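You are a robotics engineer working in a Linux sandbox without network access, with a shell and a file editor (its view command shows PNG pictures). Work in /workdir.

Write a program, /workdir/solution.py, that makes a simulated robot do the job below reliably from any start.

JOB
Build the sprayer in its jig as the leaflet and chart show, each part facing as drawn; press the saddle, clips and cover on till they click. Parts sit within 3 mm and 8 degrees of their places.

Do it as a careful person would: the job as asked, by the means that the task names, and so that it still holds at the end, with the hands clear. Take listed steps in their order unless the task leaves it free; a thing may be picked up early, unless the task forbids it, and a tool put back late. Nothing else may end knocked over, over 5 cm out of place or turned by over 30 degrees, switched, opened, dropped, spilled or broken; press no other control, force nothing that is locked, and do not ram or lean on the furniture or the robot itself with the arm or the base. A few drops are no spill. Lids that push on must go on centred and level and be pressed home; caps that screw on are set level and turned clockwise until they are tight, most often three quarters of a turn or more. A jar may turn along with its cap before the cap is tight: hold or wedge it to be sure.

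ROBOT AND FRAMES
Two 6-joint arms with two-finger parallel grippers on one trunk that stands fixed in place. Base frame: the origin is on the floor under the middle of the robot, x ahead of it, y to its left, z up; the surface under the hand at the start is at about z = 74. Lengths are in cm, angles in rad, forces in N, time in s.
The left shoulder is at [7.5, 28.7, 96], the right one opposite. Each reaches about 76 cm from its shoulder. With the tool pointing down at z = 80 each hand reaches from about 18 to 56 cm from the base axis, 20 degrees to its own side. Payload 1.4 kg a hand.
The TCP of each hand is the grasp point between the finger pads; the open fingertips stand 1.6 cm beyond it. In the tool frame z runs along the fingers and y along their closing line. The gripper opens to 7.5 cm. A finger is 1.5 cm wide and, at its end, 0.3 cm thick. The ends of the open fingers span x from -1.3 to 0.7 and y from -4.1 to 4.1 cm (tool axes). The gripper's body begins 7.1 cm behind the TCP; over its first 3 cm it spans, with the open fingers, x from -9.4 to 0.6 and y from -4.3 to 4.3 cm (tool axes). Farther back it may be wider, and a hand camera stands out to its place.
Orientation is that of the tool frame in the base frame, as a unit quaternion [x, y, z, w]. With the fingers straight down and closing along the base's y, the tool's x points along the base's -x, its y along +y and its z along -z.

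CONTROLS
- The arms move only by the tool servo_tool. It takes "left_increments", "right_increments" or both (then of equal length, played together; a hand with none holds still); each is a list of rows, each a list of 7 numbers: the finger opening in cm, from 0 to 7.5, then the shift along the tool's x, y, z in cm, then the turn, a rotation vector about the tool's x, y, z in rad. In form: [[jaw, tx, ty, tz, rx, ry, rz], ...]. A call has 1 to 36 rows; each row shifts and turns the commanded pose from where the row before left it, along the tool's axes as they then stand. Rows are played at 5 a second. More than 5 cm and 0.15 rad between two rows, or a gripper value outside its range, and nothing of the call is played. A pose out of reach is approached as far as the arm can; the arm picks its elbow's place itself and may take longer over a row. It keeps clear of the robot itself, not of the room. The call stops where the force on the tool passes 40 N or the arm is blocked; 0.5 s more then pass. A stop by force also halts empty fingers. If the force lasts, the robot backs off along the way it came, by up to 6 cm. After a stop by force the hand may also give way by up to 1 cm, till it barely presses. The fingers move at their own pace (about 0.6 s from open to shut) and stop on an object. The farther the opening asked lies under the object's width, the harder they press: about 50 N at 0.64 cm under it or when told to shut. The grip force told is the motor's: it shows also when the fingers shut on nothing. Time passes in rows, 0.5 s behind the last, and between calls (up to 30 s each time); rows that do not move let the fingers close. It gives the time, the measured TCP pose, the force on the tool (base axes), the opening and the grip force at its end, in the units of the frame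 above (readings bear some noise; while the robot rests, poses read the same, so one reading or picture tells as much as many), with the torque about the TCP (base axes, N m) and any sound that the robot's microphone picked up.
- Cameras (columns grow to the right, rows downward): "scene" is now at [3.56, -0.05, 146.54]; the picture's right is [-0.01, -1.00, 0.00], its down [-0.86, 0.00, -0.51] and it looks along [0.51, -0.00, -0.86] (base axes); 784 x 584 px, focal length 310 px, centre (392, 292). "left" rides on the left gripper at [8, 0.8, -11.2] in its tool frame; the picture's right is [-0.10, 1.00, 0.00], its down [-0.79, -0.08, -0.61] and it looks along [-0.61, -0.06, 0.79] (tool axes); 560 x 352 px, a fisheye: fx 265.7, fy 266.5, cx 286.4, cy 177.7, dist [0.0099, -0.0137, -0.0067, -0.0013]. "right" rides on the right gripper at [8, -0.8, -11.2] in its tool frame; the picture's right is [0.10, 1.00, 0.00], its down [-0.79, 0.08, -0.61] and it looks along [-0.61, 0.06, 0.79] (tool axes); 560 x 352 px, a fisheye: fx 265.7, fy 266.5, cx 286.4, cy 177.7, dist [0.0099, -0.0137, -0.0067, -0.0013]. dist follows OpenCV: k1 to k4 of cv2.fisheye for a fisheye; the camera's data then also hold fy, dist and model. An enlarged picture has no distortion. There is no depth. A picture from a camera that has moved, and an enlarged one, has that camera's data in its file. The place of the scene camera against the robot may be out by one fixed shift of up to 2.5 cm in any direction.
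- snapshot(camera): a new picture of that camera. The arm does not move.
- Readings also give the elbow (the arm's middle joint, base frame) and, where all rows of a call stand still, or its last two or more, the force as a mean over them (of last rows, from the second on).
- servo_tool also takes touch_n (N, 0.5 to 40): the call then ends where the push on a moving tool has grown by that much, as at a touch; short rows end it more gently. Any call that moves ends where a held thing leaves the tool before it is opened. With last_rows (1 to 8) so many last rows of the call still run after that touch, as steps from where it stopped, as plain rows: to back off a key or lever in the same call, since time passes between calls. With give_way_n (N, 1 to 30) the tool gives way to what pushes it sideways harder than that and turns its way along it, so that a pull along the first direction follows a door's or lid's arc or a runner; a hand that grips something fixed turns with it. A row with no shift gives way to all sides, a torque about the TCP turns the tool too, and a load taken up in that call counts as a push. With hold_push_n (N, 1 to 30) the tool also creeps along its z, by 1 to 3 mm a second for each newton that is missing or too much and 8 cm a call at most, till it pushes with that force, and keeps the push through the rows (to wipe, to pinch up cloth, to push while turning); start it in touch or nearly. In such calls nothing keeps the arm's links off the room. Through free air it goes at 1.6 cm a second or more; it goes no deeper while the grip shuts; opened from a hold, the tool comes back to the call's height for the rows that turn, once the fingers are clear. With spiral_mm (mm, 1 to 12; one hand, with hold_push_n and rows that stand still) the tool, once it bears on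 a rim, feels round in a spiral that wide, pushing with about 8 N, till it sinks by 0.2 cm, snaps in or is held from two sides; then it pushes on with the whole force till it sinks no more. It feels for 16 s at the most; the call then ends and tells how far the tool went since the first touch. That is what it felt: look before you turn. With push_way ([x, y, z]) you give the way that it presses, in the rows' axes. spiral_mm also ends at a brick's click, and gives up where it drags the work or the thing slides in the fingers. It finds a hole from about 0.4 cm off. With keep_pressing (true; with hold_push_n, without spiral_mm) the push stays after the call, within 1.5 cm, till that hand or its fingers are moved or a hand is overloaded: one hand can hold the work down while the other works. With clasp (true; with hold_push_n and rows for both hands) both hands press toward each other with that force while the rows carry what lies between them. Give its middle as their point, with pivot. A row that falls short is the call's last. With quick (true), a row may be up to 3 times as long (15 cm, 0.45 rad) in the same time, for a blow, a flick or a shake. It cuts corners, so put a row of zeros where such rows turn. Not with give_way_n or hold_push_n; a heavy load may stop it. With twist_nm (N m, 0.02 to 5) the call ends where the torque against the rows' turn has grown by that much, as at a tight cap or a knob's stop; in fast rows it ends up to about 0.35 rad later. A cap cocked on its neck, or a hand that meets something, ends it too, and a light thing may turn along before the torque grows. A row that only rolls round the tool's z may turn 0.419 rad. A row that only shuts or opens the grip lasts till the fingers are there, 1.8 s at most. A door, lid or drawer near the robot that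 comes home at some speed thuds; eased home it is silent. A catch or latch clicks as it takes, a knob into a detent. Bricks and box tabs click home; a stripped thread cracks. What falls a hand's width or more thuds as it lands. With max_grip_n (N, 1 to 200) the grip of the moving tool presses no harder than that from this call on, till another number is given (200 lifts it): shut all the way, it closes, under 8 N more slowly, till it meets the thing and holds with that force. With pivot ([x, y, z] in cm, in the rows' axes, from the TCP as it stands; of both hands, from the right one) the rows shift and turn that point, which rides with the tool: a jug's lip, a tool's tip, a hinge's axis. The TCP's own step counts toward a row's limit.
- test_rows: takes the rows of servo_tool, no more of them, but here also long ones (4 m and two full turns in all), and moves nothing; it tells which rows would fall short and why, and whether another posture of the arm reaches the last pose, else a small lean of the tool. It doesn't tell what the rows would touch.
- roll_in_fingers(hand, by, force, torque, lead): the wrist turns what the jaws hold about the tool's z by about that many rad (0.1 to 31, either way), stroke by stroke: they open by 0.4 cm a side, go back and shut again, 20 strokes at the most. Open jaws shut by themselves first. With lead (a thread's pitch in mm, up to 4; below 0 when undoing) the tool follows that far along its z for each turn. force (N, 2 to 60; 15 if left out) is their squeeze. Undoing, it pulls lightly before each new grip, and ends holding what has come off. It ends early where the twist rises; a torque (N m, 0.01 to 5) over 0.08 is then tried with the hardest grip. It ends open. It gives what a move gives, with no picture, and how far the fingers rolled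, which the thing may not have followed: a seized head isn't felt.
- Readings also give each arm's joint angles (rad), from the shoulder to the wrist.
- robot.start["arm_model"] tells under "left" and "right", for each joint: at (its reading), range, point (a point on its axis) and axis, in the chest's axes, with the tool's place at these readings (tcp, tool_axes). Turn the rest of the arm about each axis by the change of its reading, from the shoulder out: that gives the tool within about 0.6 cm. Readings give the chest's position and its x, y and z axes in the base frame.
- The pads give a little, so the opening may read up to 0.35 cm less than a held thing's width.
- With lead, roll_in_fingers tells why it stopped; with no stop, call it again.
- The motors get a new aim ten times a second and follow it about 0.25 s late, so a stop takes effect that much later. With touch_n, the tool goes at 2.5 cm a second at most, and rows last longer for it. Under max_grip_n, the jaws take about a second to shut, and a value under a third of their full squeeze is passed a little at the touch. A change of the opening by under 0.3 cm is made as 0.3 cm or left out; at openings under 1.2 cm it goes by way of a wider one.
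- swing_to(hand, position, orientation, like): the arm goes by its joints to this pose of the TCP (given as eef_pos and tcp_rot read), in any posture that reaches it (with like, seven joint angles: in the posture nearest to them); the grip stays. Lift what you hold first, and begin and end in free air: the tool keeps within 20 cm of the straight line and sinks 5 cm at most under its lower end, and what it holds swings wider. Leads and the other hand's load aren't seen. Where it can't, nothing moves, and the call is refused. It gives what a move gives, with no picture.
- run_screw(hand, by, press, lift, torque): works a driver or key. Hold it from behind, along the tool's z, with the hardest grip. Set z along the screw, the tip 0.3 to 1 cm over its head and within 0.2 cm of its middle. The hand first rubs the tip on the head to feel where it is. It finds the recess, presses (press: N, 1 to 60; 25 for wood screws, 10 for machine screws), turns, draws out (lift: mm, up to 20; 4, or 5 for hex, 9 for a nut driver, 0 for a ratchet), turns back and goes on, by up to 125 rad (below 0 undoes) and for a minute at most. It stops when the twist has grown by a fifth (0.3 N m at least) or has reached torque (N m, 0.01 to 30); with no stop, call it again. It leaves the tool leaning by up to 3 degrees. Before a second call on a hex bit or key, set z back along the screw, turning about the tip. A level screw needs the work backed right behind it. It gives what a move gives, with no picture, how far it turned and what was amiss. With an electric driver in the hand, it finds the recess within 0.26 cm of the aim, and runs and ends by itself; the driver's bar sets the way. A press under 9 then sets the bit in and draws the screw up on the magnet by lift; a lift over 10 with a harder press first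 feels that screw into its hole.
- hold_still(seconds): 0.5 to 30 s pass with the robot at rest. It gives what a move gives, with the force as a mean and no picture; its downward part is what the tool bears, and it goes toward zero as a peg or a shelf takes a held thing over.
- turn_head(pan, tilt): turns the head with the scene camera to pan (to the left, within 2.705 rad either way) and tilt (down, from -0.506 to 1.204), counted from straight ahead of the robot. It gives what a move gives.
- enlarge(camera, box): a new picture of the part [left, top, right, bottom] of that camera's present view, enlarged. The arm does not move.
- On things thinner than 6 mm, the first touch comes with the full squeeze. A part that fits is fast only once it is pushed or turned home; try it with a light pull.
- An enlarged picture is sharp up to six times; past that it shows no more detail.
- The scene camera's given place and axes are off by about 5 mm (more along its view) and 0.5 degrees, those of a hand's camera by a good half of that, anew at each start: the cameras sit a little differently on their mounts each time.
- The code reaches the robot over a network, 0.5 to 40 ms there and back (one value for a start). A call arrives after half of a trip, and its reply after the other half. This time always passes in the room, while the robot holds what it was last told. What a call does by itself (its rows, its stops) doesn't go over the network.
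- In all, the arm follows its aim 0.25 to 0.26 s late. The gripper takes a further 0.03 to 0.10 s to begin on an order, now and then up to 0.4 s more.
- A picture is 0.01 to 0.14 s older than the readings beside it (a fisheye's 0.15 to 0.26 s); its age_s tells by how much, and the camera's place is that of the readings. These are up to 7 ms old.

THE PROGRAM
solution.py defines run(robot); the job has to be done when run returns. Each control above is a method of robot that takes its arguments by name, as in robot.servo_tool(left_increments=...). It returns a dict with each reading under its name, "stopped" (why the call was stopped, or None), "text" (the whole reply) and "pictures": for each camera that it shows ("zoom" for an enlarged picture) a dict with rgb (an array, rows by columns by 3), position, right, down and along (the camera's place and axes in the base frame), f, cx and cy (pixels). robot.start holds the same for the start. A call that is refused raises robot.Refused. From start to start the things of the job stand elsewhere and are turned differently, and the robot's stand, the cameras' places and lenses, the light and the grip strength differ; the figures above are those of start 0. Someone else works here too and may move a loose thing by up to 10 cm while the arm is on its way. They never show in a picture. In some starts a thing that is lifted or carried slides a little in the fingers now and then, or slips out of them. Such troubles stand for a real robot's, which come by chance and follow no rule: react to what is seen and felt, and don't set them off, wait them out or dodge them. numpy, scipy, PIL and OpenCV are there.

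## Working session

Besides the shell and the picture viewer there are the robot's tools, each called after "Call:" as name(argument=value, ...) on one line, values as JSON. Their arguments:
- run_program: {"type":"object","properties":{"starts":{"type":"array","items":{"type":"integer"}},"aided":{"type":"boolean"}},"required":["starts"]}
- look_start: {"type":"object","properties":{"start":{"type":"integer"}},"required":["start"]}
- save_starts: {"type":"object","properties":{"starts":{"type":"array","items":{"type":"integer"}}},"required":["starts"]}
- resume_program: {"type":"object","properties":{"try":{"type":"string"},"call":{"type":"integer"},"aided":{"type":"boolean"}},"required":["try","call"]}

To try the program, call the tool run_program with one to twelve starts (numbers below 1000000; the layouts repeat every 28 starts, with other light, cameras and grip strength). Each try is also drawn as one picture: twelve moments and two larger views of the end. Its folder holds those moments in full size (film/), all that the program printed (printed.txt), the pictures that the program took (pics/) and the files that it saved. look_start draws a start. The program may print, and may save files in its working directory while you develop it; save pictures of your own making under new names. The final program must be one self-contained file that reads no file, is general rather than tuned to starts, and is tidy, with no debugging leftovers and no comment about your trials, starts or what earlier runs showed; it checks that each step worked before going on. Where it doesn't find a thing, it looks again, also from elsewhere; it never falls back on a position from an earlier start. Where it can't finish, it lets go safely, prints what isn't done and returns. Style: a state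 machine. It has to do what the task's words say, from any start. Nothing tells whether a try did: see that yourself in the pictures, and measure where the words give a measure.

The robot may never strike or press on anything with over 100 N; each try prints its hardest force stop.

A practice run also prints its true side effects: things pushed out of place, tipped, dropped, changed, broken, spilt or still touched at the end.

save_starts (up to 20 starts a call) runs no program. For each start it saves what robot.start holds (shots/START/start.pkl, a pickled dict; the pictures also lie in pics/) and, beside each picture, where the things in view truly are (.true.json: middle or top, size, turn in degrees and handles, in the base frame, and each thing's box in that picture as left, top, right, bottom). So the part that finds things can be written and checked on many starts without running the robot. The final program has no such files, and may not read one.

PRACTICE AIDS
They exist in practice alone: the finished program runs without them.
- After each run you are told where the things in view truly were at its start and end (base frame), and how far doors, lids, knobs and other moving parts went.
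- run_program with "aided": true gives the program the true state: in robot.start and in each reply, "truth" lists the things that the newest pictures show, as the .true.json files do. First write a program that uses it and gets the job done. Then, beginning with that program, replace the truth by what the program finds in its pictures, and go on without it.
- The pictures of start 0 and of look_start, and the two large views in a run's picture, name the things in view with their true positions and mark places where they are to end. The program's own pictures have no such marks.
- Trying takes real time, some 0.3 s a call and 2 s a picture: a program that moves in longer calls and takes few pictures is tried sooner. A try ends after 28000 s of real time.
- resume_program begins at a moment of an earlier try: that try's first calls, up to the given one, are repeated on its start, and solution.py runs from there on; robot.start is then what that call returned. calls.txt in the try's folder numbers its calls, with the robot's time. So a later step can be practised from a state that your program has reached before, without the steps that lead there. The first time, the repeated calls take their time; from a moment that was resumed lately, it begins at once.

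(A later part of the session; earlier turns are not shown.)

```bash
cd /workdir; cat src/h_plan.py
```

```text
# ---------------------------------------------------------------- ways to hold a part

Grips = namedtuple('Grips', 'T width cost')
TIP, WIDE_OPEN = FINGER[0, 0], 7.5
FINGER_CORNERS = np.array([(x, share * outer, z, share) for z, back, front, _, outer in FINGER[:4]
                           for x in (back, front) for share in (0, 1)])


def patch_points(patches):
    grids = [np.meshgrid(*(np.linspace(lo, hi, 1 + round((hi - lo) / 0.14)) for lo, hi in patch)) for patch in patches]
    return np.vstack([np.stack(grid, -1).reshape(-1, 2) for grid in grids])


@functools.cache
def skin_points(solid):
    """Points along all edges of a solid."""
    step = 0.5 if solid.radius > 8 else 0.25
    counts = 2 + (np.linalg.norm(solid.edges[:, 1] - solid.edges[:, 0], axis=1) / step).astype(int)
    points = np.vstack([np.linspace(a, b, n) for (a, b), n in zip(solid.edges, counts)])
    return points[np.unique(np.rint(1.5 * points / step), axis=0, return_index=True)[1]]


def under_finger(x, z, grow):
    """Whether points lie within a finger's outline, grown by so much."""
    return (z < TIP + grow) & (x < finger_at(z, 2) + grow) & (x > finger_at(z, 1) - 1.3 * grow)


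def finger_places(kind, face, own, weight, width):
    """Good places (x, z, cost) of the TCP on a face; all points are given along the tool's axes."""
    step = 0.8 if kind.large else 0.35
    sideways = np.arange(math.floor(face[:, 0].min() / step), face[:, 0].max() / step + 1.5) * step
    depths = np.arange(face[:, 2].min() + 0.26, min(face[:, 2].max() + 0.8, face[:, 2].min() + 5.5), 0.2) - TIP
    x0, z0 = (a.reshape(-1, 1) for a in np.meshgrid(sideways, depths))
    x, z = face[:, 0] - x0, face[:, 2] - z0
    touch, sure = under_finger(x, z, 0) & (z > -1), under_finger(x, z, -0.22) & (z > -1)
    count = np.maximum(touch.sum(1), 1)
    middle = touch @ face[:, ::2] / count[:, None]
    size = np.sqrt(np.maximum(touch @ (face[:, ::2] ** 2).sum(1) / count - (middle ** 2).sum(1), 1e-4))
    lever = np.linalg.norm(middle - weight[::2], axis=1)
    cost = (0.35 / size + 1.2 * (1 - sure.sum(1) / count) ** 2 + 0.25 * np.abs(middle[:, 1] - z0[:, 0] - 1.0)
            + (0.12 * (lever + abs(weight[1])) if kind.large else 0.5 * lever))
    cost += 0.6 * (width < 0.3) * np.maximum(0, 2.2 - x.max(1))
    rows = np.flatnonzero((sure.sum(1) > 1) & (size > 0.17))
    aside = np.abs(own[:, 1]) - width / 2
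    near = (aside > 0.03) & (aside < 3.2)
    x, z = own[near, 0] - x0[rows], own[near, 2] - z0[rows]
    beside = aside[near] < finger_at(z, 4) + 0.55
    cost[rows] += 1.0 * (under_finger(x, z, 0.5) & beside).any(1)
    rows = rows[~(under_finger(x, z, 0.28) & beside).any(1)]
    rows = rows[np.argsort(cost[rows])]
    rows = rows[cost[rows] < cost[rows].min(initial=9) + 1.6]
    return [(x0[k, 0], z0[k, 0], cost[k]) for depth in depths for k in rows[z0[rows, 0] == depth][:4]]


def nips_of(kind):
    """Grips for a board that lies flat: the fingertips reach only just to two of its edges."""
    normal, tips = np.eye(3)[kind.flat_axis], np.array([(x, 0, TIP) for x in FINGER[0, 1:3]])
    for (along, across), face, flip, pitch, place in itertools.product(
            itertools.permutations(np.delete(np.eye(3), kind.flat_axis, 0)), (1, -1), (1, -1),
            np.arange(-7, 8) * np.pi / 24, (-0.7, 0, 0.7)):
        y, z = flip * along, face * math.cos(pitch) * normal + math.sin(pitch) * across
        rot = np.c_[np.cross(y, z), y, z]
        depths = tips @ rot.T @ normal * face
        foremost = rot @ tips[depths > depths.max() - 0.01].mean(0)
        yield pose(rot, place * across - 0.08 * face * normal - foremost), 2 * kind.body.hi @ along, 5.5 + abs(place)


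@functools.cache
def grips_of(kind):
    """Tool poses in the part's frame that hold it, their widths, and a cost that is low for firm ones."""
    found = list(nips_of(kind)) if kind.thin else []
    for pad, flip, pitch in itertools.product(kind.pads, (1, -1), np.arange(48) * np.pi / 24):
        u, v = np.delete(np.eye(3), pad.axis, 0)
        y, z = flip * np.eye(3)[pad.axis], math.cos(pitch) * u + math.sin(pitch) * v
        if kind.large and z[2] > -0.6:
            continue
        rot, width = np.c_[np.cross(y, z), y, z], pad.span[1] - pad.span[0]
        centre = np.eye(3)[pad.axis] * sum(pad.span) / 2
        points = patch_points(pad.patches) @ [u, v] + centre, skin_points(kind.body), kind.weight_at
        by_edges = kind.thin and width > 1
        for x, depth, cost in finger_places(kind, *((p - centre) @ rot for p in points), width):
            found.append((pose(rot, centre + rot @ (x, 0, depth)), width, cost + 2.5 * by_edges))
    return Grips(*map(np.array, zip(*found)))


def finger_cloud(width, spare, points=FINGER_POINTS):
    """Points over the room that both fingers need to open from a width by so much a side."""
    y = width / 2 + points[:, 1] + spare * points[:, 3]
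    return np.vstack([np.c_[points[:, 0], way * y, points[:, 2]] for way in (-1, 1)])


def crowding(relief, points, levels):
    """For each set of points: infinite where the first margin isn't kept, else a cost for the others."""
    cost = np.where(relief.sunk(points, levels[0][0]) > -levels[0][1], np.inf, 0)
    rows = np.flatnonzero(cost == 0)
    for margin, weight in levels[1:]:
        cost[rows] += weight * np.clip(relief.sunk(points[rows], margin) / margin + 1, 0, 1)
    return cost


def in_chunks(rows):
    return np.array_split(rows, 1 + len(rows) // 1000)


def posture_cost(side, tools, relief):
    """How awkward tool poses are for an arm: its reach, its joints' ends, its camera's view, room for its body."""
    q, slack = inverse(side, tools)
    margin = np.minimum(q - JOINT_LO, JOINT_HI - (0, 0, 0, 0.12, 0, 0) - q).min(-1)
    camera_height = tools[:, 2, :3] @ camera_mount(side)[:3, 3]
    cost = (np.where((slack > 0.7) & (margin > 0.09), 0, np.inf) + 0.45 * np.maximum(0, 3.2 - slack) ** 2
            + 12 * np.maximum(0, 0.35 - margin) ** 2 + 1.5 * (1 + tools[:, 2, 2]) + 3 * tools[:, 2, 1] ** 2
            + 0.2 * np.maximum(0, 6.5 - camera_height) + 0.06 * np.maximum(0, -side * tools[:, 1, 3] - 8))
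    for rows in in_chunks(np.flatnonzero(np.isfinite(cost))):
        cost[rows] += crowding(relief, apply(tools[rows], BODY_POINTS[side]), [(0.5, 0.4), (1.5, 1.2)])
    return cost


def finger_cost(tools, widths, spare, relief, points=FINGER_POINTS):
    """How crowded the fingers are in these tool poses."""
    cost = np.zeros(len(tools))
    for width in np.unique(widths):
        rows = np.flatnonzero(widths == width)
        cost[rows] = crowding(relief, apply(tools[rows], finger_cloud(width, spare, FINGER_CORNERS[:8])), [(0, 0.05)])
        for chunk in in_chunks(rows[cost[rows] == 0]):
            cloud = apply(tools[chunk], finger_cloud(width, spare, points))
            cost[chunk] = crowding(relief, cloud, [(0, 0.05), (0.2, 2.0), (0.5, 0.6)])
    return cost


# ---------------------------------------------------------------- planning a part's way to its seat

Move = namedtuple('Move', 'side grip width target stop cost rough', defaults=[False])
ARMS = (1, -1)
PICK_SPARE, RELEASE_SPARE, PRESS_GAP = 0.4, 0.22, 0.45
REGRIP_COST, GOOD_ENOUGH = 3.0, 7.0
LEAN, SWEEPS = 10 * DEG, (7.0, 4.0)


def least(values, groups, count):
    """The least of the values in each numbered group, along the last axis."""
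    out = np.full(values.shape[:-1] + (count,), np.inf)
    for row, source in zip(out.reshape(-1, count), values.reshape(len(out.reshape(-1, count)), -1)):
        np.minimum.at(row, groups, source)
    return out


class Place:
    """Poses of a part that would all do, each at an extra cost, and the wanted grips that come from above."""

    def __init__(self, kind, poses, extras=0.0, wanted=True):
        grips, ups = grips_of(kind), poses[:, 2, :3].T
        fit = (grips.T[:, :3, 2] @ ups < -0.55) & (np.abs(grips.T[:, :3, 1] @ ups) < 0.72)
        self.grip, self.variant = np.nonzero(fit & np.reshape(wanted, (-1, 1)))
        self.poses, self.count = poses, len(grips.T)
        self.tools, self.widths = poses[self.variant] @ grips.T[self.grip], grips.width[self.grip]
        self.entries = np.tile(np.broadcast_to(extras, len(poses))[self.variant], (2, 1))

    def rate(self, relief, spare):
        """The cost of holding the part here, by arm and grip."""
        self.entries += [posture_cost(side, self.tools, relief) for side in ARMS]
        rows = np.flatnonzero(np.isfinite(self.entries).any(0))
        self.entries[:, rows] += finger_cost(self.tools[rows], self.widths[rows], spare, relief)
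        return least(self.entries, self.grip, self.count)

    def pose_for(self, arm, grip):
        rows = np.flatnonzero(self.grip == grip)
        return self.poses[self.variant[rows[self.entries[arm, rows].argmin()]]]


class Stand(Place):
    """A way to lie on a level surface, to be tried quickly at many stations; like grips are tried as one."""

    def __init__(self, kind, poses, extras, spare):
        super().__init__(kind, poses, extras)
        self.extras = extras
        room = finger_cost(shifted(self.tools, TABLE_Z * EZ), self.widths, spare, Relief(), FINGER_CORNERS)
        rows = np.flatnonzero(np.isfinite(room))
        self.grip, self.own = self.grip[rows], self.entries[0, rows] + room[rows]
        looks = np.rint(np.c_[self.tools[rows, :3, 1] * 9, self.tools[rows, :3, 2] * 12, self.tools[rows, :2, 3] / 3])
        _, first, self.group = np.unique(looks, axis=0, return_index=True, return_inverse=True)
        self.tools, self.group = self.tools[rows[first]], self.group.ravel()
        self.variant = self.widths = self.entries = None

    def postures(self, arm, groups, stations, relief):
        tools = (stations[:, None] @ self.tools[groups]).reshape(-1, 4, 4)
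        return posture_cost(ARMS[arm], tools, relief).reshape(len(stations), len(groups))

    def by_station(self, grip_costs, stations, relief):
        """The least cost at each station, given what each arm and grip costs elsewhere."""
        best = np.full(len(stations), np.inf)
        for arm, costs in enumerate(least(self.own + grip_costs[:, self.grip], self.group, len(self.tools))):
            groups = np.flatnonzero(np.isfinite(costs))
            groups = groups[np.argsort(costs[groups])[:200]]
            best = np.minimum(best, (self.postures(arm, groups, stations, relief) + costs[groups]).min(1, initial=np.inf))
        return best

    def by_grip(self, station_costs, stations, relief):
        """The least cost of each arm and grip, given what each station costs afterwards."""
        rows = np.argsort(station_costs)[:80]
        groups = np.arange(len(self.tools))
        costs = np.array([(self.postures(arm, groups, stations[rows], relief) + station_costs[rows, None]).min(0, initial=np.inf)
                          for arm in (0, 1)])
        return least(self.own + costs[:, self.group], self.grip, self.count)


@functools.lru_cache(2)
def stands_of(kind):
    """For each steady way to lie: how the part may be put down so, and how taken up."""
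    stands = []
    for lie in kind.lies:
        rest = kind.lying(lie)
        corners, weight = apply(rest, kind.body.corners), apply(rest, kind.weight_at)
        foot = cv2.convexHull(corners[corners[:, 2] < 0.03, :2].astype(np.float32))
        footing = cv2.pointPolygonTest(foot, tuple(weight[:2].tolist()), True) / weight[2]
        rolls = kind.round_axis is not None and abs(lie[2, kind.round_axis]) < 0.5
        if footing > 0.25 or rolls or kind.large:
            leans = [np.eye(3)] + [spin(axis, way * 0.2) for axis in (0, 1) for way in (-1, 1)
                                   if footing > 0.5 and kind.round_axis is None and not kind.large]
            put = np.concatenate([kind.lying(lean @ lie) @ kind.twins for lean in leans])
            extras = np.repeat([0.0] + [1.2] * (len(leans) - 1), len(kind.twins)) + 1.0 * (footing < 0.4 and not rolls)
            stands.append((Stand(kind, put, extras, PICK_SPARE), Stand(kind, rest @ kind.twins, 0.0, PICK_SPARE)))
    return [(put, take) for put, take in stands if len(put.tools) and len(take.tools)]


def stations_for(kind, bench, relief, parking):
    """Frames on free level spots, turned every way; for parking, away from the jig."""
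    step, far, wide = (3.0, 74, 60) if kind.large else (1.0, 62, 50)
    spots = np.stack(np.meshgrid(np.arange(24, far, step), np.arange(-wide, wide, step), TABLE_Z), -1).reshape(-1, 3)
    turns = pose(rz(np.arange(24) * np.pi / 12))
    if kind.large:
        stations = (pose(at=spots)[:, None] @ turns).reshape(-1, 4, 4)
        feet = apply(stations, skin_points(kind.solid)[::12])
        free = (relief.under(feet, 1.5).max(1) < TABLE_Z + 0.1) & (bench.on_table(feet).min(1) > 1)
        return stations[np.random.default_rng(0).permutation(np.flatnonzero(free))[:500]]
    radius = round(kind.reach + 1.2, 1)
    spots[:, 2] = relief.under(spots, radius)
    free = (spots[:, 2] - relief.under(spots, -radius) < 0.1) & (spots[:, 2] < TABLE_Z + 1.1)
    free &= bench.on_table(spots) > radius + 1.5
    if parking:
        free &= (np.abs(apply(inv(bench.jig), spots)[:, :2]) > (11.3 + radius, 13.1 + radius)).any(1)
    spots = spots[free]
    merit = (sum(2.0 * (relief.under(spots, radius + more) < spots[:, 2] + 1.1) for more in (1.5, 3.0))
             - 0.12 * np.abs(spots[:, 0] - 38) - 0.04 * np.abs(spots[:, 1]))
    chosen = []
    for spot in spots[np.argsort(-merit)]:
        if len(chosen) < 10 and all(norm(spot - other) > 8 for other in chosen):
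            chosen.append(spot)
    return (pose(at=np.reshape(chosen, (-1, 1, 3))) @ turns).reshape(-1, 4, 4)


def seat_place(part, bench):
    """Where the hand may let go of a part: in its seat, or a little above it."""
    kind, seat = part.kind, bench.seat(part)
    rises = [0.0] if kind.large else [0.0, 0.15, 0.3, 0.45, 0.6][:5 if kind is JET else 4 if kind.snaps else 3]
    poses = np.concatenate([shifted(seat, rise * EZ) @ kind.twins for rise in rises])
    return Place(kind, poses, np.repeat(5 * np.array(rises), len(kind.twins)))


def leaning_poses(kind, jig):
    """Poses in which a board leans with one end on a block of the jig, facing either way."""
    poses, height = [], kind.body.hi[2]
    for (_, face, way, span), facing in itertools.product(BLOCKS[:2], (0, np.pi)):
        gap = 0.1 + (min(BLOCK_HEIGHT, 2 * height) - height) * LEAN
        rot = rx(way * LEAN) @ rz(facing + np.pi / 2 * (kind is CHARGER))
        poses.append(jig @ pose(rot, (span[0] + 0.8 - kind.body.hi.max(), face + way * (BLOCK_THICKNESS + gap), height)))
    return poses


def plan_move(part, bench, start, before=(), aside=False):
    """The next move of a part toward its seat, by way of free spots if need be; None if there is none.

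    start is what it costs to take the part, by arm and grip. With aside, the part is not seated by this move.
    With before, these parts are to be built in first, and the part only gets out of their way.
    """
    kind, grips = part.kind, grips_of(part.kind)
    now = bench.relief([part])
    later = bench.relief([part, *before], before) if before else now
    if not np.isfinite(start).any():
        return None

    def cheapest(place, costs, stop):
        arm, grip = np.unravel_index((start + costs).argmin(), start.shape)
        total = start[arm, grip] + costs[arm, grip]
        if np.isfinite(total):
            return [Move(ARMS[arm], grips.T[grip], grips.width[grip], place.pose_for(arm, grip), stop, total)]
        return []

    seat = seat_place(part, bench)
    onward = direct = seat.rate(later, RELEASE_SPARE) + 9.0 * (kind.thin & (grips.width > 1))
    moves = [] if before or aside else cheapest(seat, onward, 'seat')
    if moves and moves[0].cost < GOOD_ENOUGH:
        return moves[0]
    for T in leaning_poses(kind, bench.jig) if kind.thin and not before else ():
        block = Place(kind, T[None])
        holding = block.rate(now, PICK_SPARE)
        costs = holding + (holding + grips.cost + direct).min() + REGRIP_COST
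        moves += cheapest(block, costs, 'block')
        onward = np.minimum(onward, costs)
    both = bench.relief([part], before) if before else now
    stations = stations_for(kind, bench, both, bool(before))
    for _ in range(3 if len(stations) else 0):
        onward = onward + grips.cost + REGRIP_COST
        ahead = [(put, take, take.by_station(onward, stations, later)) for put, take in stands_of(kind)]
        ahead = [entry for entry in ahead if np.isfinite(entry[2]).any()]
        trials = []
        for put, take, rest in ahead:
            rows = np.flatnonzero(np.isfinite(rest))
            totals = put.by_station(start, stations[rows], now) + rest[rows]
            trials += [(total, stations[k], put, take) for total, k in zip(totals, rows) if np.isfinite(total)]
        tried = []
        for total, station, put, take in sorted(trials, key=lambda trial: trial[0]):
            if len(tried) > 11 or total > min([move.cost for move in moves], default=np.inf) - 0.3:
                break
            if sum(norm(station[:3, 3] - other[:3, 3]) < 1 for other in tried) < 3:
                tried.append(station)
                leaving = Place(kind, station @ take.poses, wanted=np.isfinite(onward).any(0))
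                arriving = Place(kind, station @ put.poses, put.extras, np.isfinite(start).any(0))
                rest = (leaving.rate(later, PICK_SPARE) + onward).min()
                moves += cheapest(arriving, arriving.rate(now, PICK_SPARE) + rest, 'table')
        if moves or not ahead:
            break
        onward = np.min([put.by_grip(rest, stations, later) for put, _, rest in ahead], 0)
    return min(moves, key=lambda move: move.cost, default=None)


def unlike(A, B):
    """How far poses are from others, with a radian counted as 2 cm."""
    change = inv(A) @ B
    angle = np.arccos(np.clip((np.trace(change[..., :3, :3], axis1=-2, axis2=-1) - 1) / 2, -1, 1))
    return np.linalg.norm(change[..., :3, 3], axis=-1) + 2 * angle


def grip_gaps(kind, grip):
    """How unlike this grip each known one is, for each twin of the part."""
    return unlike(grips_of(kind).T, (kind.twins @ grip)[:, None])


def pick_costs(part, relief):
    """The ways to take a loose part where it lies, and their cost by arm and grip."""
    lift = part.kind.on_its_face(part.T) * np.clip(relief.sunk(apply(part.T, part.kind.body.corners), -0.4), 0, 0.5)
    source = Place(part.kind, shifted(part.T, lift * EZ) @ part.kind.twins)
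    return source, source.rate(relief, PICK_SPARE) + grips_of(part.kind).cost


def must_move_early(part, bench, before):
    """Whether a part lies where the shell is to go, or will be hard to get at once those before it are built in."""
    room = Relief([(SHELL.solid, bench.seat(bench.shell))])
    if (room.under(apply(part.T, part.solid.corners), 2.5) > TABLE_Z + 0.1).any():
        return True
    if part.kind.thin or room.under(part.T[:3, 3], 16) < TABLE_Z + 0.1:
        return False
    later = pick_costs(part, bench.relief([part, *before], before))[1].min()
    return later > 5 and later >= pick_costs(part, bench.relief([part]))[1].min() + 1.5


def fetching_grips(part):
    """Tool poses whose pads lie over the middle of a part, however it is turned, their widths and their costs."""
    body = part.kind.body
    corners, middle = apply(part.T, body.corners), apply(part.T, body.middle)
    yaw, tilt, overlap, rise = (a.ravel() for a in np.meshgrid(
        np.arange(48) * np.pi / 24, np.arange(-21, 58, 3) * DEG, (0.3, 0.45, 0.6),
        np.arange(0, min(0.5, np.ptp(corners[:, 2]) / 2 - 0.1), 0.15)))
    rots = rz(yaw) @ ry(-tilt) @ DOWN
    spans = (corners - middle) @ rots[:, :, 1].T
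    widths = np.round(np.ptp(spans, axis=0) + 0.2, 1)
    on_pad = np.c_[np.sign(tilt) * (FINGER[0, 2] - overlap), -(spans.max(0) + spans.min(0)) / 2, TIP - overlap]
    tools = pose(rots, middle + rise[:, None] * EZ - (rots @ on_pad[..., None])[..., 0])
    along = np.abs(rots[:, :, 1] @ part.T[:3, :3]).clip(0, 1)
    if part.kind.round_axis is not None:
        along = np.c_[along[:, part.kind.round_axis], np.sqrt(1 - along[:, part.kind.round_axis] ** 2)]
    skew = np.arccos(along.max(1))
    costs = 2 * skew * widths + 4 * rise - 5 * overlap + 3
    return tools, widths, np.where((widths < WIDE_OPEN - 0.3) & (skew < 0.5), costs, np.inf)


def plan_fetch(part, bench, before):
    """A move that takes a part across its middle and sets it down on a free spot."""
    kind, relief = part.kind, bench.relief([part])
    tools, widths, own = fetching_grips(part)
    rows = np.flatnonzero(np.isfinite(own))
    own[rows] += finger_cost(tools[rows], widths[rows], PICK_SPARE, relief)
    tools, widths, own = (a[np.isfinite(own)] for a in (tools, widths, own))
    foot = np.r_[part.middle()[:2], apply(part.T, kind.body.corners)[:, 2].min()]
    stations = stations_for(kind, bench, bench.relief([part], before), True)
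    targets, moves = stations @ shifted(part.T, -foot), []
    for side in ARMS if len(stations) else ():
        costs = own + posture_cost(side, tools, relief)
        for other, grip in part.failures:
            costs += 2.0 * (other == side) * np.clip(1.5 - unlike(tools, part.T @ grip), 0, 1)
        for k in np.argsort(costs)[:min(12, np.isfinite(costs).sum())]:
            grip = inv(part.T) @ tools[k]
            there = (posture_cost(side, targets @ grip, relief) + np.linspace(0, 2, len(targets))
                     + finger_cost(targets @ grip, widths[[k] * len(targets)], PICK_SPARE, relief))
            moves.append(Move(side, grip, widths[k], targets[there.argmin()], 'table', costs[k] + there.min(), True))
    return min((move for move in moves if np.isfinite(move.cost)), key=lambda move: move.cost, default=None)


def plan_pick(part, bench, before):
    """The pose in which a loose part is taken and its next move; grips like those that failed are avoided."""
    kind, grips = part.kind, grips_of(part.kind)
    source, start = pick_costs(part, bench.relief([part]))
    for side, grip in part.failures:
        start[ARMS.index(side)] += 2.0 * np.clip(1.5 - grip_gaps(kind, grip).min(0), 0, 1)
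    move = plan_move(part, bench, start, before)
    if move is None:
        return part.T, None if kind.large else plan_fetch(part, bench, before)
    return source.pose_for(ARMS.index(move.side), np.abs(grips.T - move.grip).sum((1, 2)).argmin()), move


def plan_put_down(part, bench, side, grip):
    """A move that lays aside a part that is already held, and the twin of the part that it is meant for."""
    gaps = grip_gaps(part.kind, grip)
    start = np.full((2, gaps.shape[1]), np.inf)
    start[ARMS.index(side)] = np.where(gaps.min(0) < gaps.min() + 0.6, 10 * gaps.min(0), np.inf)
    move = plan_move(part, bench, start, aside=True)
    return move and part.kind.nearest_twin(inv(grip), inv(move.grip)), move


# ---------------------------------------------------------------- postures for looking, pressing and sweeping

def tool_turns(side, point):
    """Many ways to turn a hand that works at a point, with its fingers more or less down."""
    heading = math.atan2(*(point - shoulder(side))[1::-1])
    tilt, roll, yaw = (a.ravel() * DEG for a in np.meshgrid(np.arange(-30, 66, 5), (-20, 0, 20), np.arange(-105, 106, 15)))
    return rz(heading) @ ry(-tilt) @ rx(roll) @ rz(yaw) @ DOWN


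def plan_view(point, relief, distance, sides, earlier=(), facing=np.zeros(3)):
    """An arm and a pose from which its camera looks freely down at a point.

    The line of sight is unlike the earlier ones, and shows a face that has the normal facing.
    """
    options = []
    for side in sides:
        rots, mount = tool_turns(side, point), camera_mount(side)
        rays = rots @ mount[:3, :3] @ unit((0, -0.2, 1))
        eyes = point - distance * rays
        tools = pose(rots, eyes - rots @ mount[:3, 3])
        line = point - rays[:, None] * np.arange(1.5, 9, 0.3)[:, None]
        cost = posture_cost(side, tools, relief) + 5 * rays[:, 2] + 4 * np.clip(relief.sunk(line, 0.3) + 0.5, 0, 1.5)
        cost += crowding(relief, apply(tools, finger_cloud(4, 0, FINGER_CORNERS)), [(1.2, 1.5)])
        cost += sum(7 * np.clip(1 - np.linalg.norm(rays - ray, axis=1) / 0.9, 0, 1) for ray in earlier)
        cost -= 6 * np.minimum(np.abs(rays @ facing), 0.6)
        options.append((cost.min() + 1.5 * (side != sides[0]), side, tools[cost.argmin()]))
    cost, side, tool = min(options, key=lambda option: option[0])
    return (side, tool) if np.isfinite(cost) else None


def plan_press(point, relief, across, tried):
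    """An arm and a pose in which its fingertips stand on a point and pressing twists its wrist least.

    Tips that bear on both sides of the point, in the direction across, are preferred, and so are poses unlike those tried.
    """
    options, tips = [], finger_cloud(PRESS_GAP, 0, FINGER_CORNERS[:4])
    yaw, tilt = (a.ravel() * DEG for a in np.meshgrid(np.arange(0, 360, 15), np.arange(-30, 46, 5)))
    for side in ARMS:
        rots = np.concatenate([tool_turns(side, point), rz(yaw) @ ry(-tilt) @ DOWN])
        corners = tips @ np.swapaxes(rots, 1, 2)
        bearing = np.exp(-(corners[..., 2:] - corners[..., 2:].min(1, keepdims=True)) / 0.08)
        bearing /= bearing.sum(1, keepdims=True)
        offsets = (corners * bearing).sum(1)
        stance = np.sqrt((((corners - offsets[:, None]) @ across) ** 2 * bearing[..., 0]).sum(1))
        offsets[:, 2] = corners[..., 2].min(1)
        tools = pose(rots, point - offsets)
        _, joints, axes = chain(side, inverse(side, tools)[0])
        levers = np.linalg.norm(np.cross(axes, point - joints)[:, 3:, 2], axis=1)
        cost = (posture_cost(side, tools, relief) + 0.25 * levers - 10 * np.minimum(stance, 0.35)
                + finger_cost(shifted(tools, 0.3 * EZ), np.full(len(tools), PRESS_GAP), 0, relief))
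        for hand, tool in tried:
            cost += 4 * (hand == side) * np.exp(-((tools - tool)[:, :3] ** 2).sum((1, 2)) / 1.5)
        options.append((cost.min(), side, tools[cost.argmin()]))
    cost, side, tool = min(options, key=lambda option: option[0])
    return (side, tool) if np.isfinite(cost) else None


def plan_sweep(part, bench):
    """An arm and the two poses between which its fingertips sweep a part that no grip reaches to a better place."""
    relief, around, middle = bench.relief(), bench.relief([part]), part.middle()
    corners, fingers = apply(part.T, part.solid.corners), finger_cloud(PRESS_GAP, 0)
    options = [(np.inf, None)]
    for side, way, length in itertools.product(ARMS, rz(np.arange(24) * np.pi / 12)[:, :, 0], SWEEPS):
        path = np.linspace(0, length, 13)[:, None] * way
        hindrance = np.maximum(around.sunk(corners + path[:, None], -0.4), 0)
        nearer = way @ unit(shoulder(side) - middle) > 0.1
        if not nearer or hindrance.max() > hindrance[0] + 0.4 or bench.on_table(middle + path[-1]) < 2:
            continue
        rots = tool_turns(side, middle)
        afterwards = 0.5 * norm(middle + path[-1] - shoulder(side)) + 0.5 * around.sunk(corners + path[-1], 1.5)
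        for behind in np.arange(0, part.kind.reach + 0.6, 0.5):
            tools = pose(rots, middle - behind * way - TIP * rots[:, :, 2])
            tools = tools[inverse(side, shifted(tools, 2 * EZ))[1] > 0]
            lift = np.maximum(0, relief.sunk(apply(tools, fingers), 0.1))
            tools = shifted(tools, lift[:, None] * EZ)
            cost = afterwards + 2 * lift + posture_cost(side, tools, relief)
            cost += 5 * np.maximum(0, tools[:, 2, 3] + TIP * tools[:, 2, 2] - corners[:, 2].max() + 0.5)
            rows = np.argsort(cost)[:min(40, np.isfinite(cost).sum())]
            for k in [k for k in rows if around.sunk(apply(shifted(tools[k], path), fingers), 0.1).max() < 0][:3]:
                swept = shifted(tools[k], path)
                options.append((cost[k] + posture_cost(side, swept, around).mean(), (side, swept[0], swept[-1])))
    return min(options, key=lambda option: option[0])[1]
```

```bash
cd /workdir; sed -n 305,410p src/j_job.py
```

```text
        return self.grasp if norm(miss) < 0.45 else self.let_go

    def look_again(self):
        """Looks down at a part that wasn't recognised; if it isn't there, it is searched for."""
        part = self.part
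        seen = self.sighted_from_above()
        if seen is None:
            self.bench.dismiss(part)
            return self.search
        part.T, part.confirmed = seen, not part.measured
        return self.plan

    def gripping(self):
        least = 0 if self.move.rough else self.move.width - (0.5 if self.part.kind.snaps else 0.33)
        return max(least, 0.015) < self.arm.gap < self.move.width + 0.1

    def grasp(self):
        part, arm, planned = self.part, self.arm, inv(self.grip)
        off = twist_between(planned, inv(arm.T) @ part.T, np.zeros(3))
        self.grip = self.first_grip = inv(moved(planned, off * (1, 0, 1, 0, 1, 0), np.zeros(3)))
        arm.set_jaw(0, ARCH_FORCE if part.kind in ARCHES else GRIP_FORCE)
        note('gap', arm.gap, self.move.width, 'F', arm.force)  #dev
        if not self.gripping():
            return self.let_go
        self.holding = True
        part.measured = part.confirmed = part.clicked = False
        arm.line(shifted(arm.T, 2.5 * EZ))
        if self.measure_grip(self.look_at_load(), 0.6, not part.kind.thin) or self.move.rough:
            askew = part.kind.apart(inv(self.grip), planned)[1] > 0.2 and not part.kind.large
            unready = askew or part.kind is COVER and not self.inspected
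            return self.lay_aside if self.move.stop == 'aside' or unready and self.move.stop == 'seat' else self.carry
        arm.line(shifted(arm.T, -2.2 * EZ))
        return self.let_go

    def let_go(self):
        """Gives up a grip; the part is then sighted anew."""
        arm, tool = self.arm, self.arm.T
        self.holding = False
        self.part.failures.append((arm.side, self.move.grip))
        arm.relax()
        arm.set_jaw(max(arm.gap, self.move.width) + 2 * PICK_SPARE)
        arm.line(backed_off(tool, grip_depth(self.part, self.grip) + 1.5, 1.0))
        return self.relocate

    def relocate(self):
        part = self.part
        part.measured = part.confirmed = False
        if not self.bench.in_shell(part):
            seen = self.sighted(part.T)
            if seen is None:
                part.lose()
            part.T = seen
        return self.survey if part is self.bench.shell and self.tries[part.name, 'caught'] else self.choose

    def held(self):
        return self.arm.T @ inv(self.grip)

    def look_at_load(self):
        part, arm = self.part, self.arm
        middle = blend(arm.T, self.held(), 0.5 if part.kind.large else 1)[:3, 3]
        return arm.look(middle, 13 if part.kind.large else max(4.5, part.kind.reach + 1.5), self.bench.backdrop([part]))

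    def measure_grip(self, view, search, may_turn=False):
        """Measures how the part lies in the fingers, where it may have slid, and tells whether it is seen there."""
        part, arm, T = self.part, self.arm, self.held()
        tcp, square, pitch = arm.T[:3, 3], *((0.03, 0.1) if part.kind.large else (0.01, 0.015))
        info = spread(0.3, 0.2) if self.move.rough else spread((0.12, 0.03, 0.12), (square, pitch, square), arm.T)
        fit = fit_pose(part.solid, T, [view], info, 0.3, tcp, search, arm.T @ inv(self.first_grip))
        if fit.score < (0.45 if may_turn else 0.3):
            info = spread((0.4, 0.03, 0.4), (square, 0.15 if may_turn else pitch, square), arm.T)
            angles = (0, -0.25, 0.25, -0.5, 0.5) if may_turn else (0,)
            starts = [moved(T, np.r_[0, 0, 0, angle * arm.T[:3, 1]], tcp) for angle in angles]
            slid = max((fit_pose(part.solid, start, [view], info, 0.35, tcp, 1.2) for start in starts), key=lambda fit: fit.score)
            if slid.score > max(0.45, fit.score + 0.17) and slid.count > 0.7 * fit.count:
                note('SLID', fit.score, slid.score)  #dev
                fit, self.first_grip = slid, inv(slid.T) @ arm.T
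        note_fit(self, 'held', view, part, T, fit.T, fit.score, count=fit.count)  #dev
        if fit.score > 0.3:
            self.grip = inv(fit.T) @ arm.T
        return fit.score > 0.16

    # ------------------------------------------------------------ putting it in

    def rise(self):
        """How far above its seat the part is to be let go, so that neither it nor the fingers bear on anything."""
        if self.move.stop != 'seat':
            return 0.0
        seat = self.part.kind.nearest_twin(self.bench.seat(self.part), self.move.target)
        fingers = apply(seat @ self.grip, finger_cloud(self.move.width, 0.1))
        least, planned = 0.25 * self.part.kind.snaps + 0.15 * (self.part.kind is COVER), (self.move.target - seat)[2, 3]
        return float(np.clip(self.bench.relief([self.part]).sunk(fingers) + 0.1, least, planned + 0.6))

    def mouth(self):
        """How far above its place the part begins to enter it."""
        return self.part.kind.entry if self.move.stop in ('seat', 'slot') else 0.0

    def tool_for(self, offset):
        """The tool's pose that has the held part at its place, or so far from it."""
        held = self.held()
        place = self.bench.seat(self.part) if self.move.stop == 'seat' else self.move.target
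        return self.part.kind.nearest_twin(shifted(place, offset), held) @ self.grip

    def carry(self):
        """Takes the part over its next place, high enough for it to pass even if it should droop in the fingers."""
        part, arm, move = self.part, self.arm, self.move
        load = apply(inv(self.grip), skin_points(part.solid)[::3])
```

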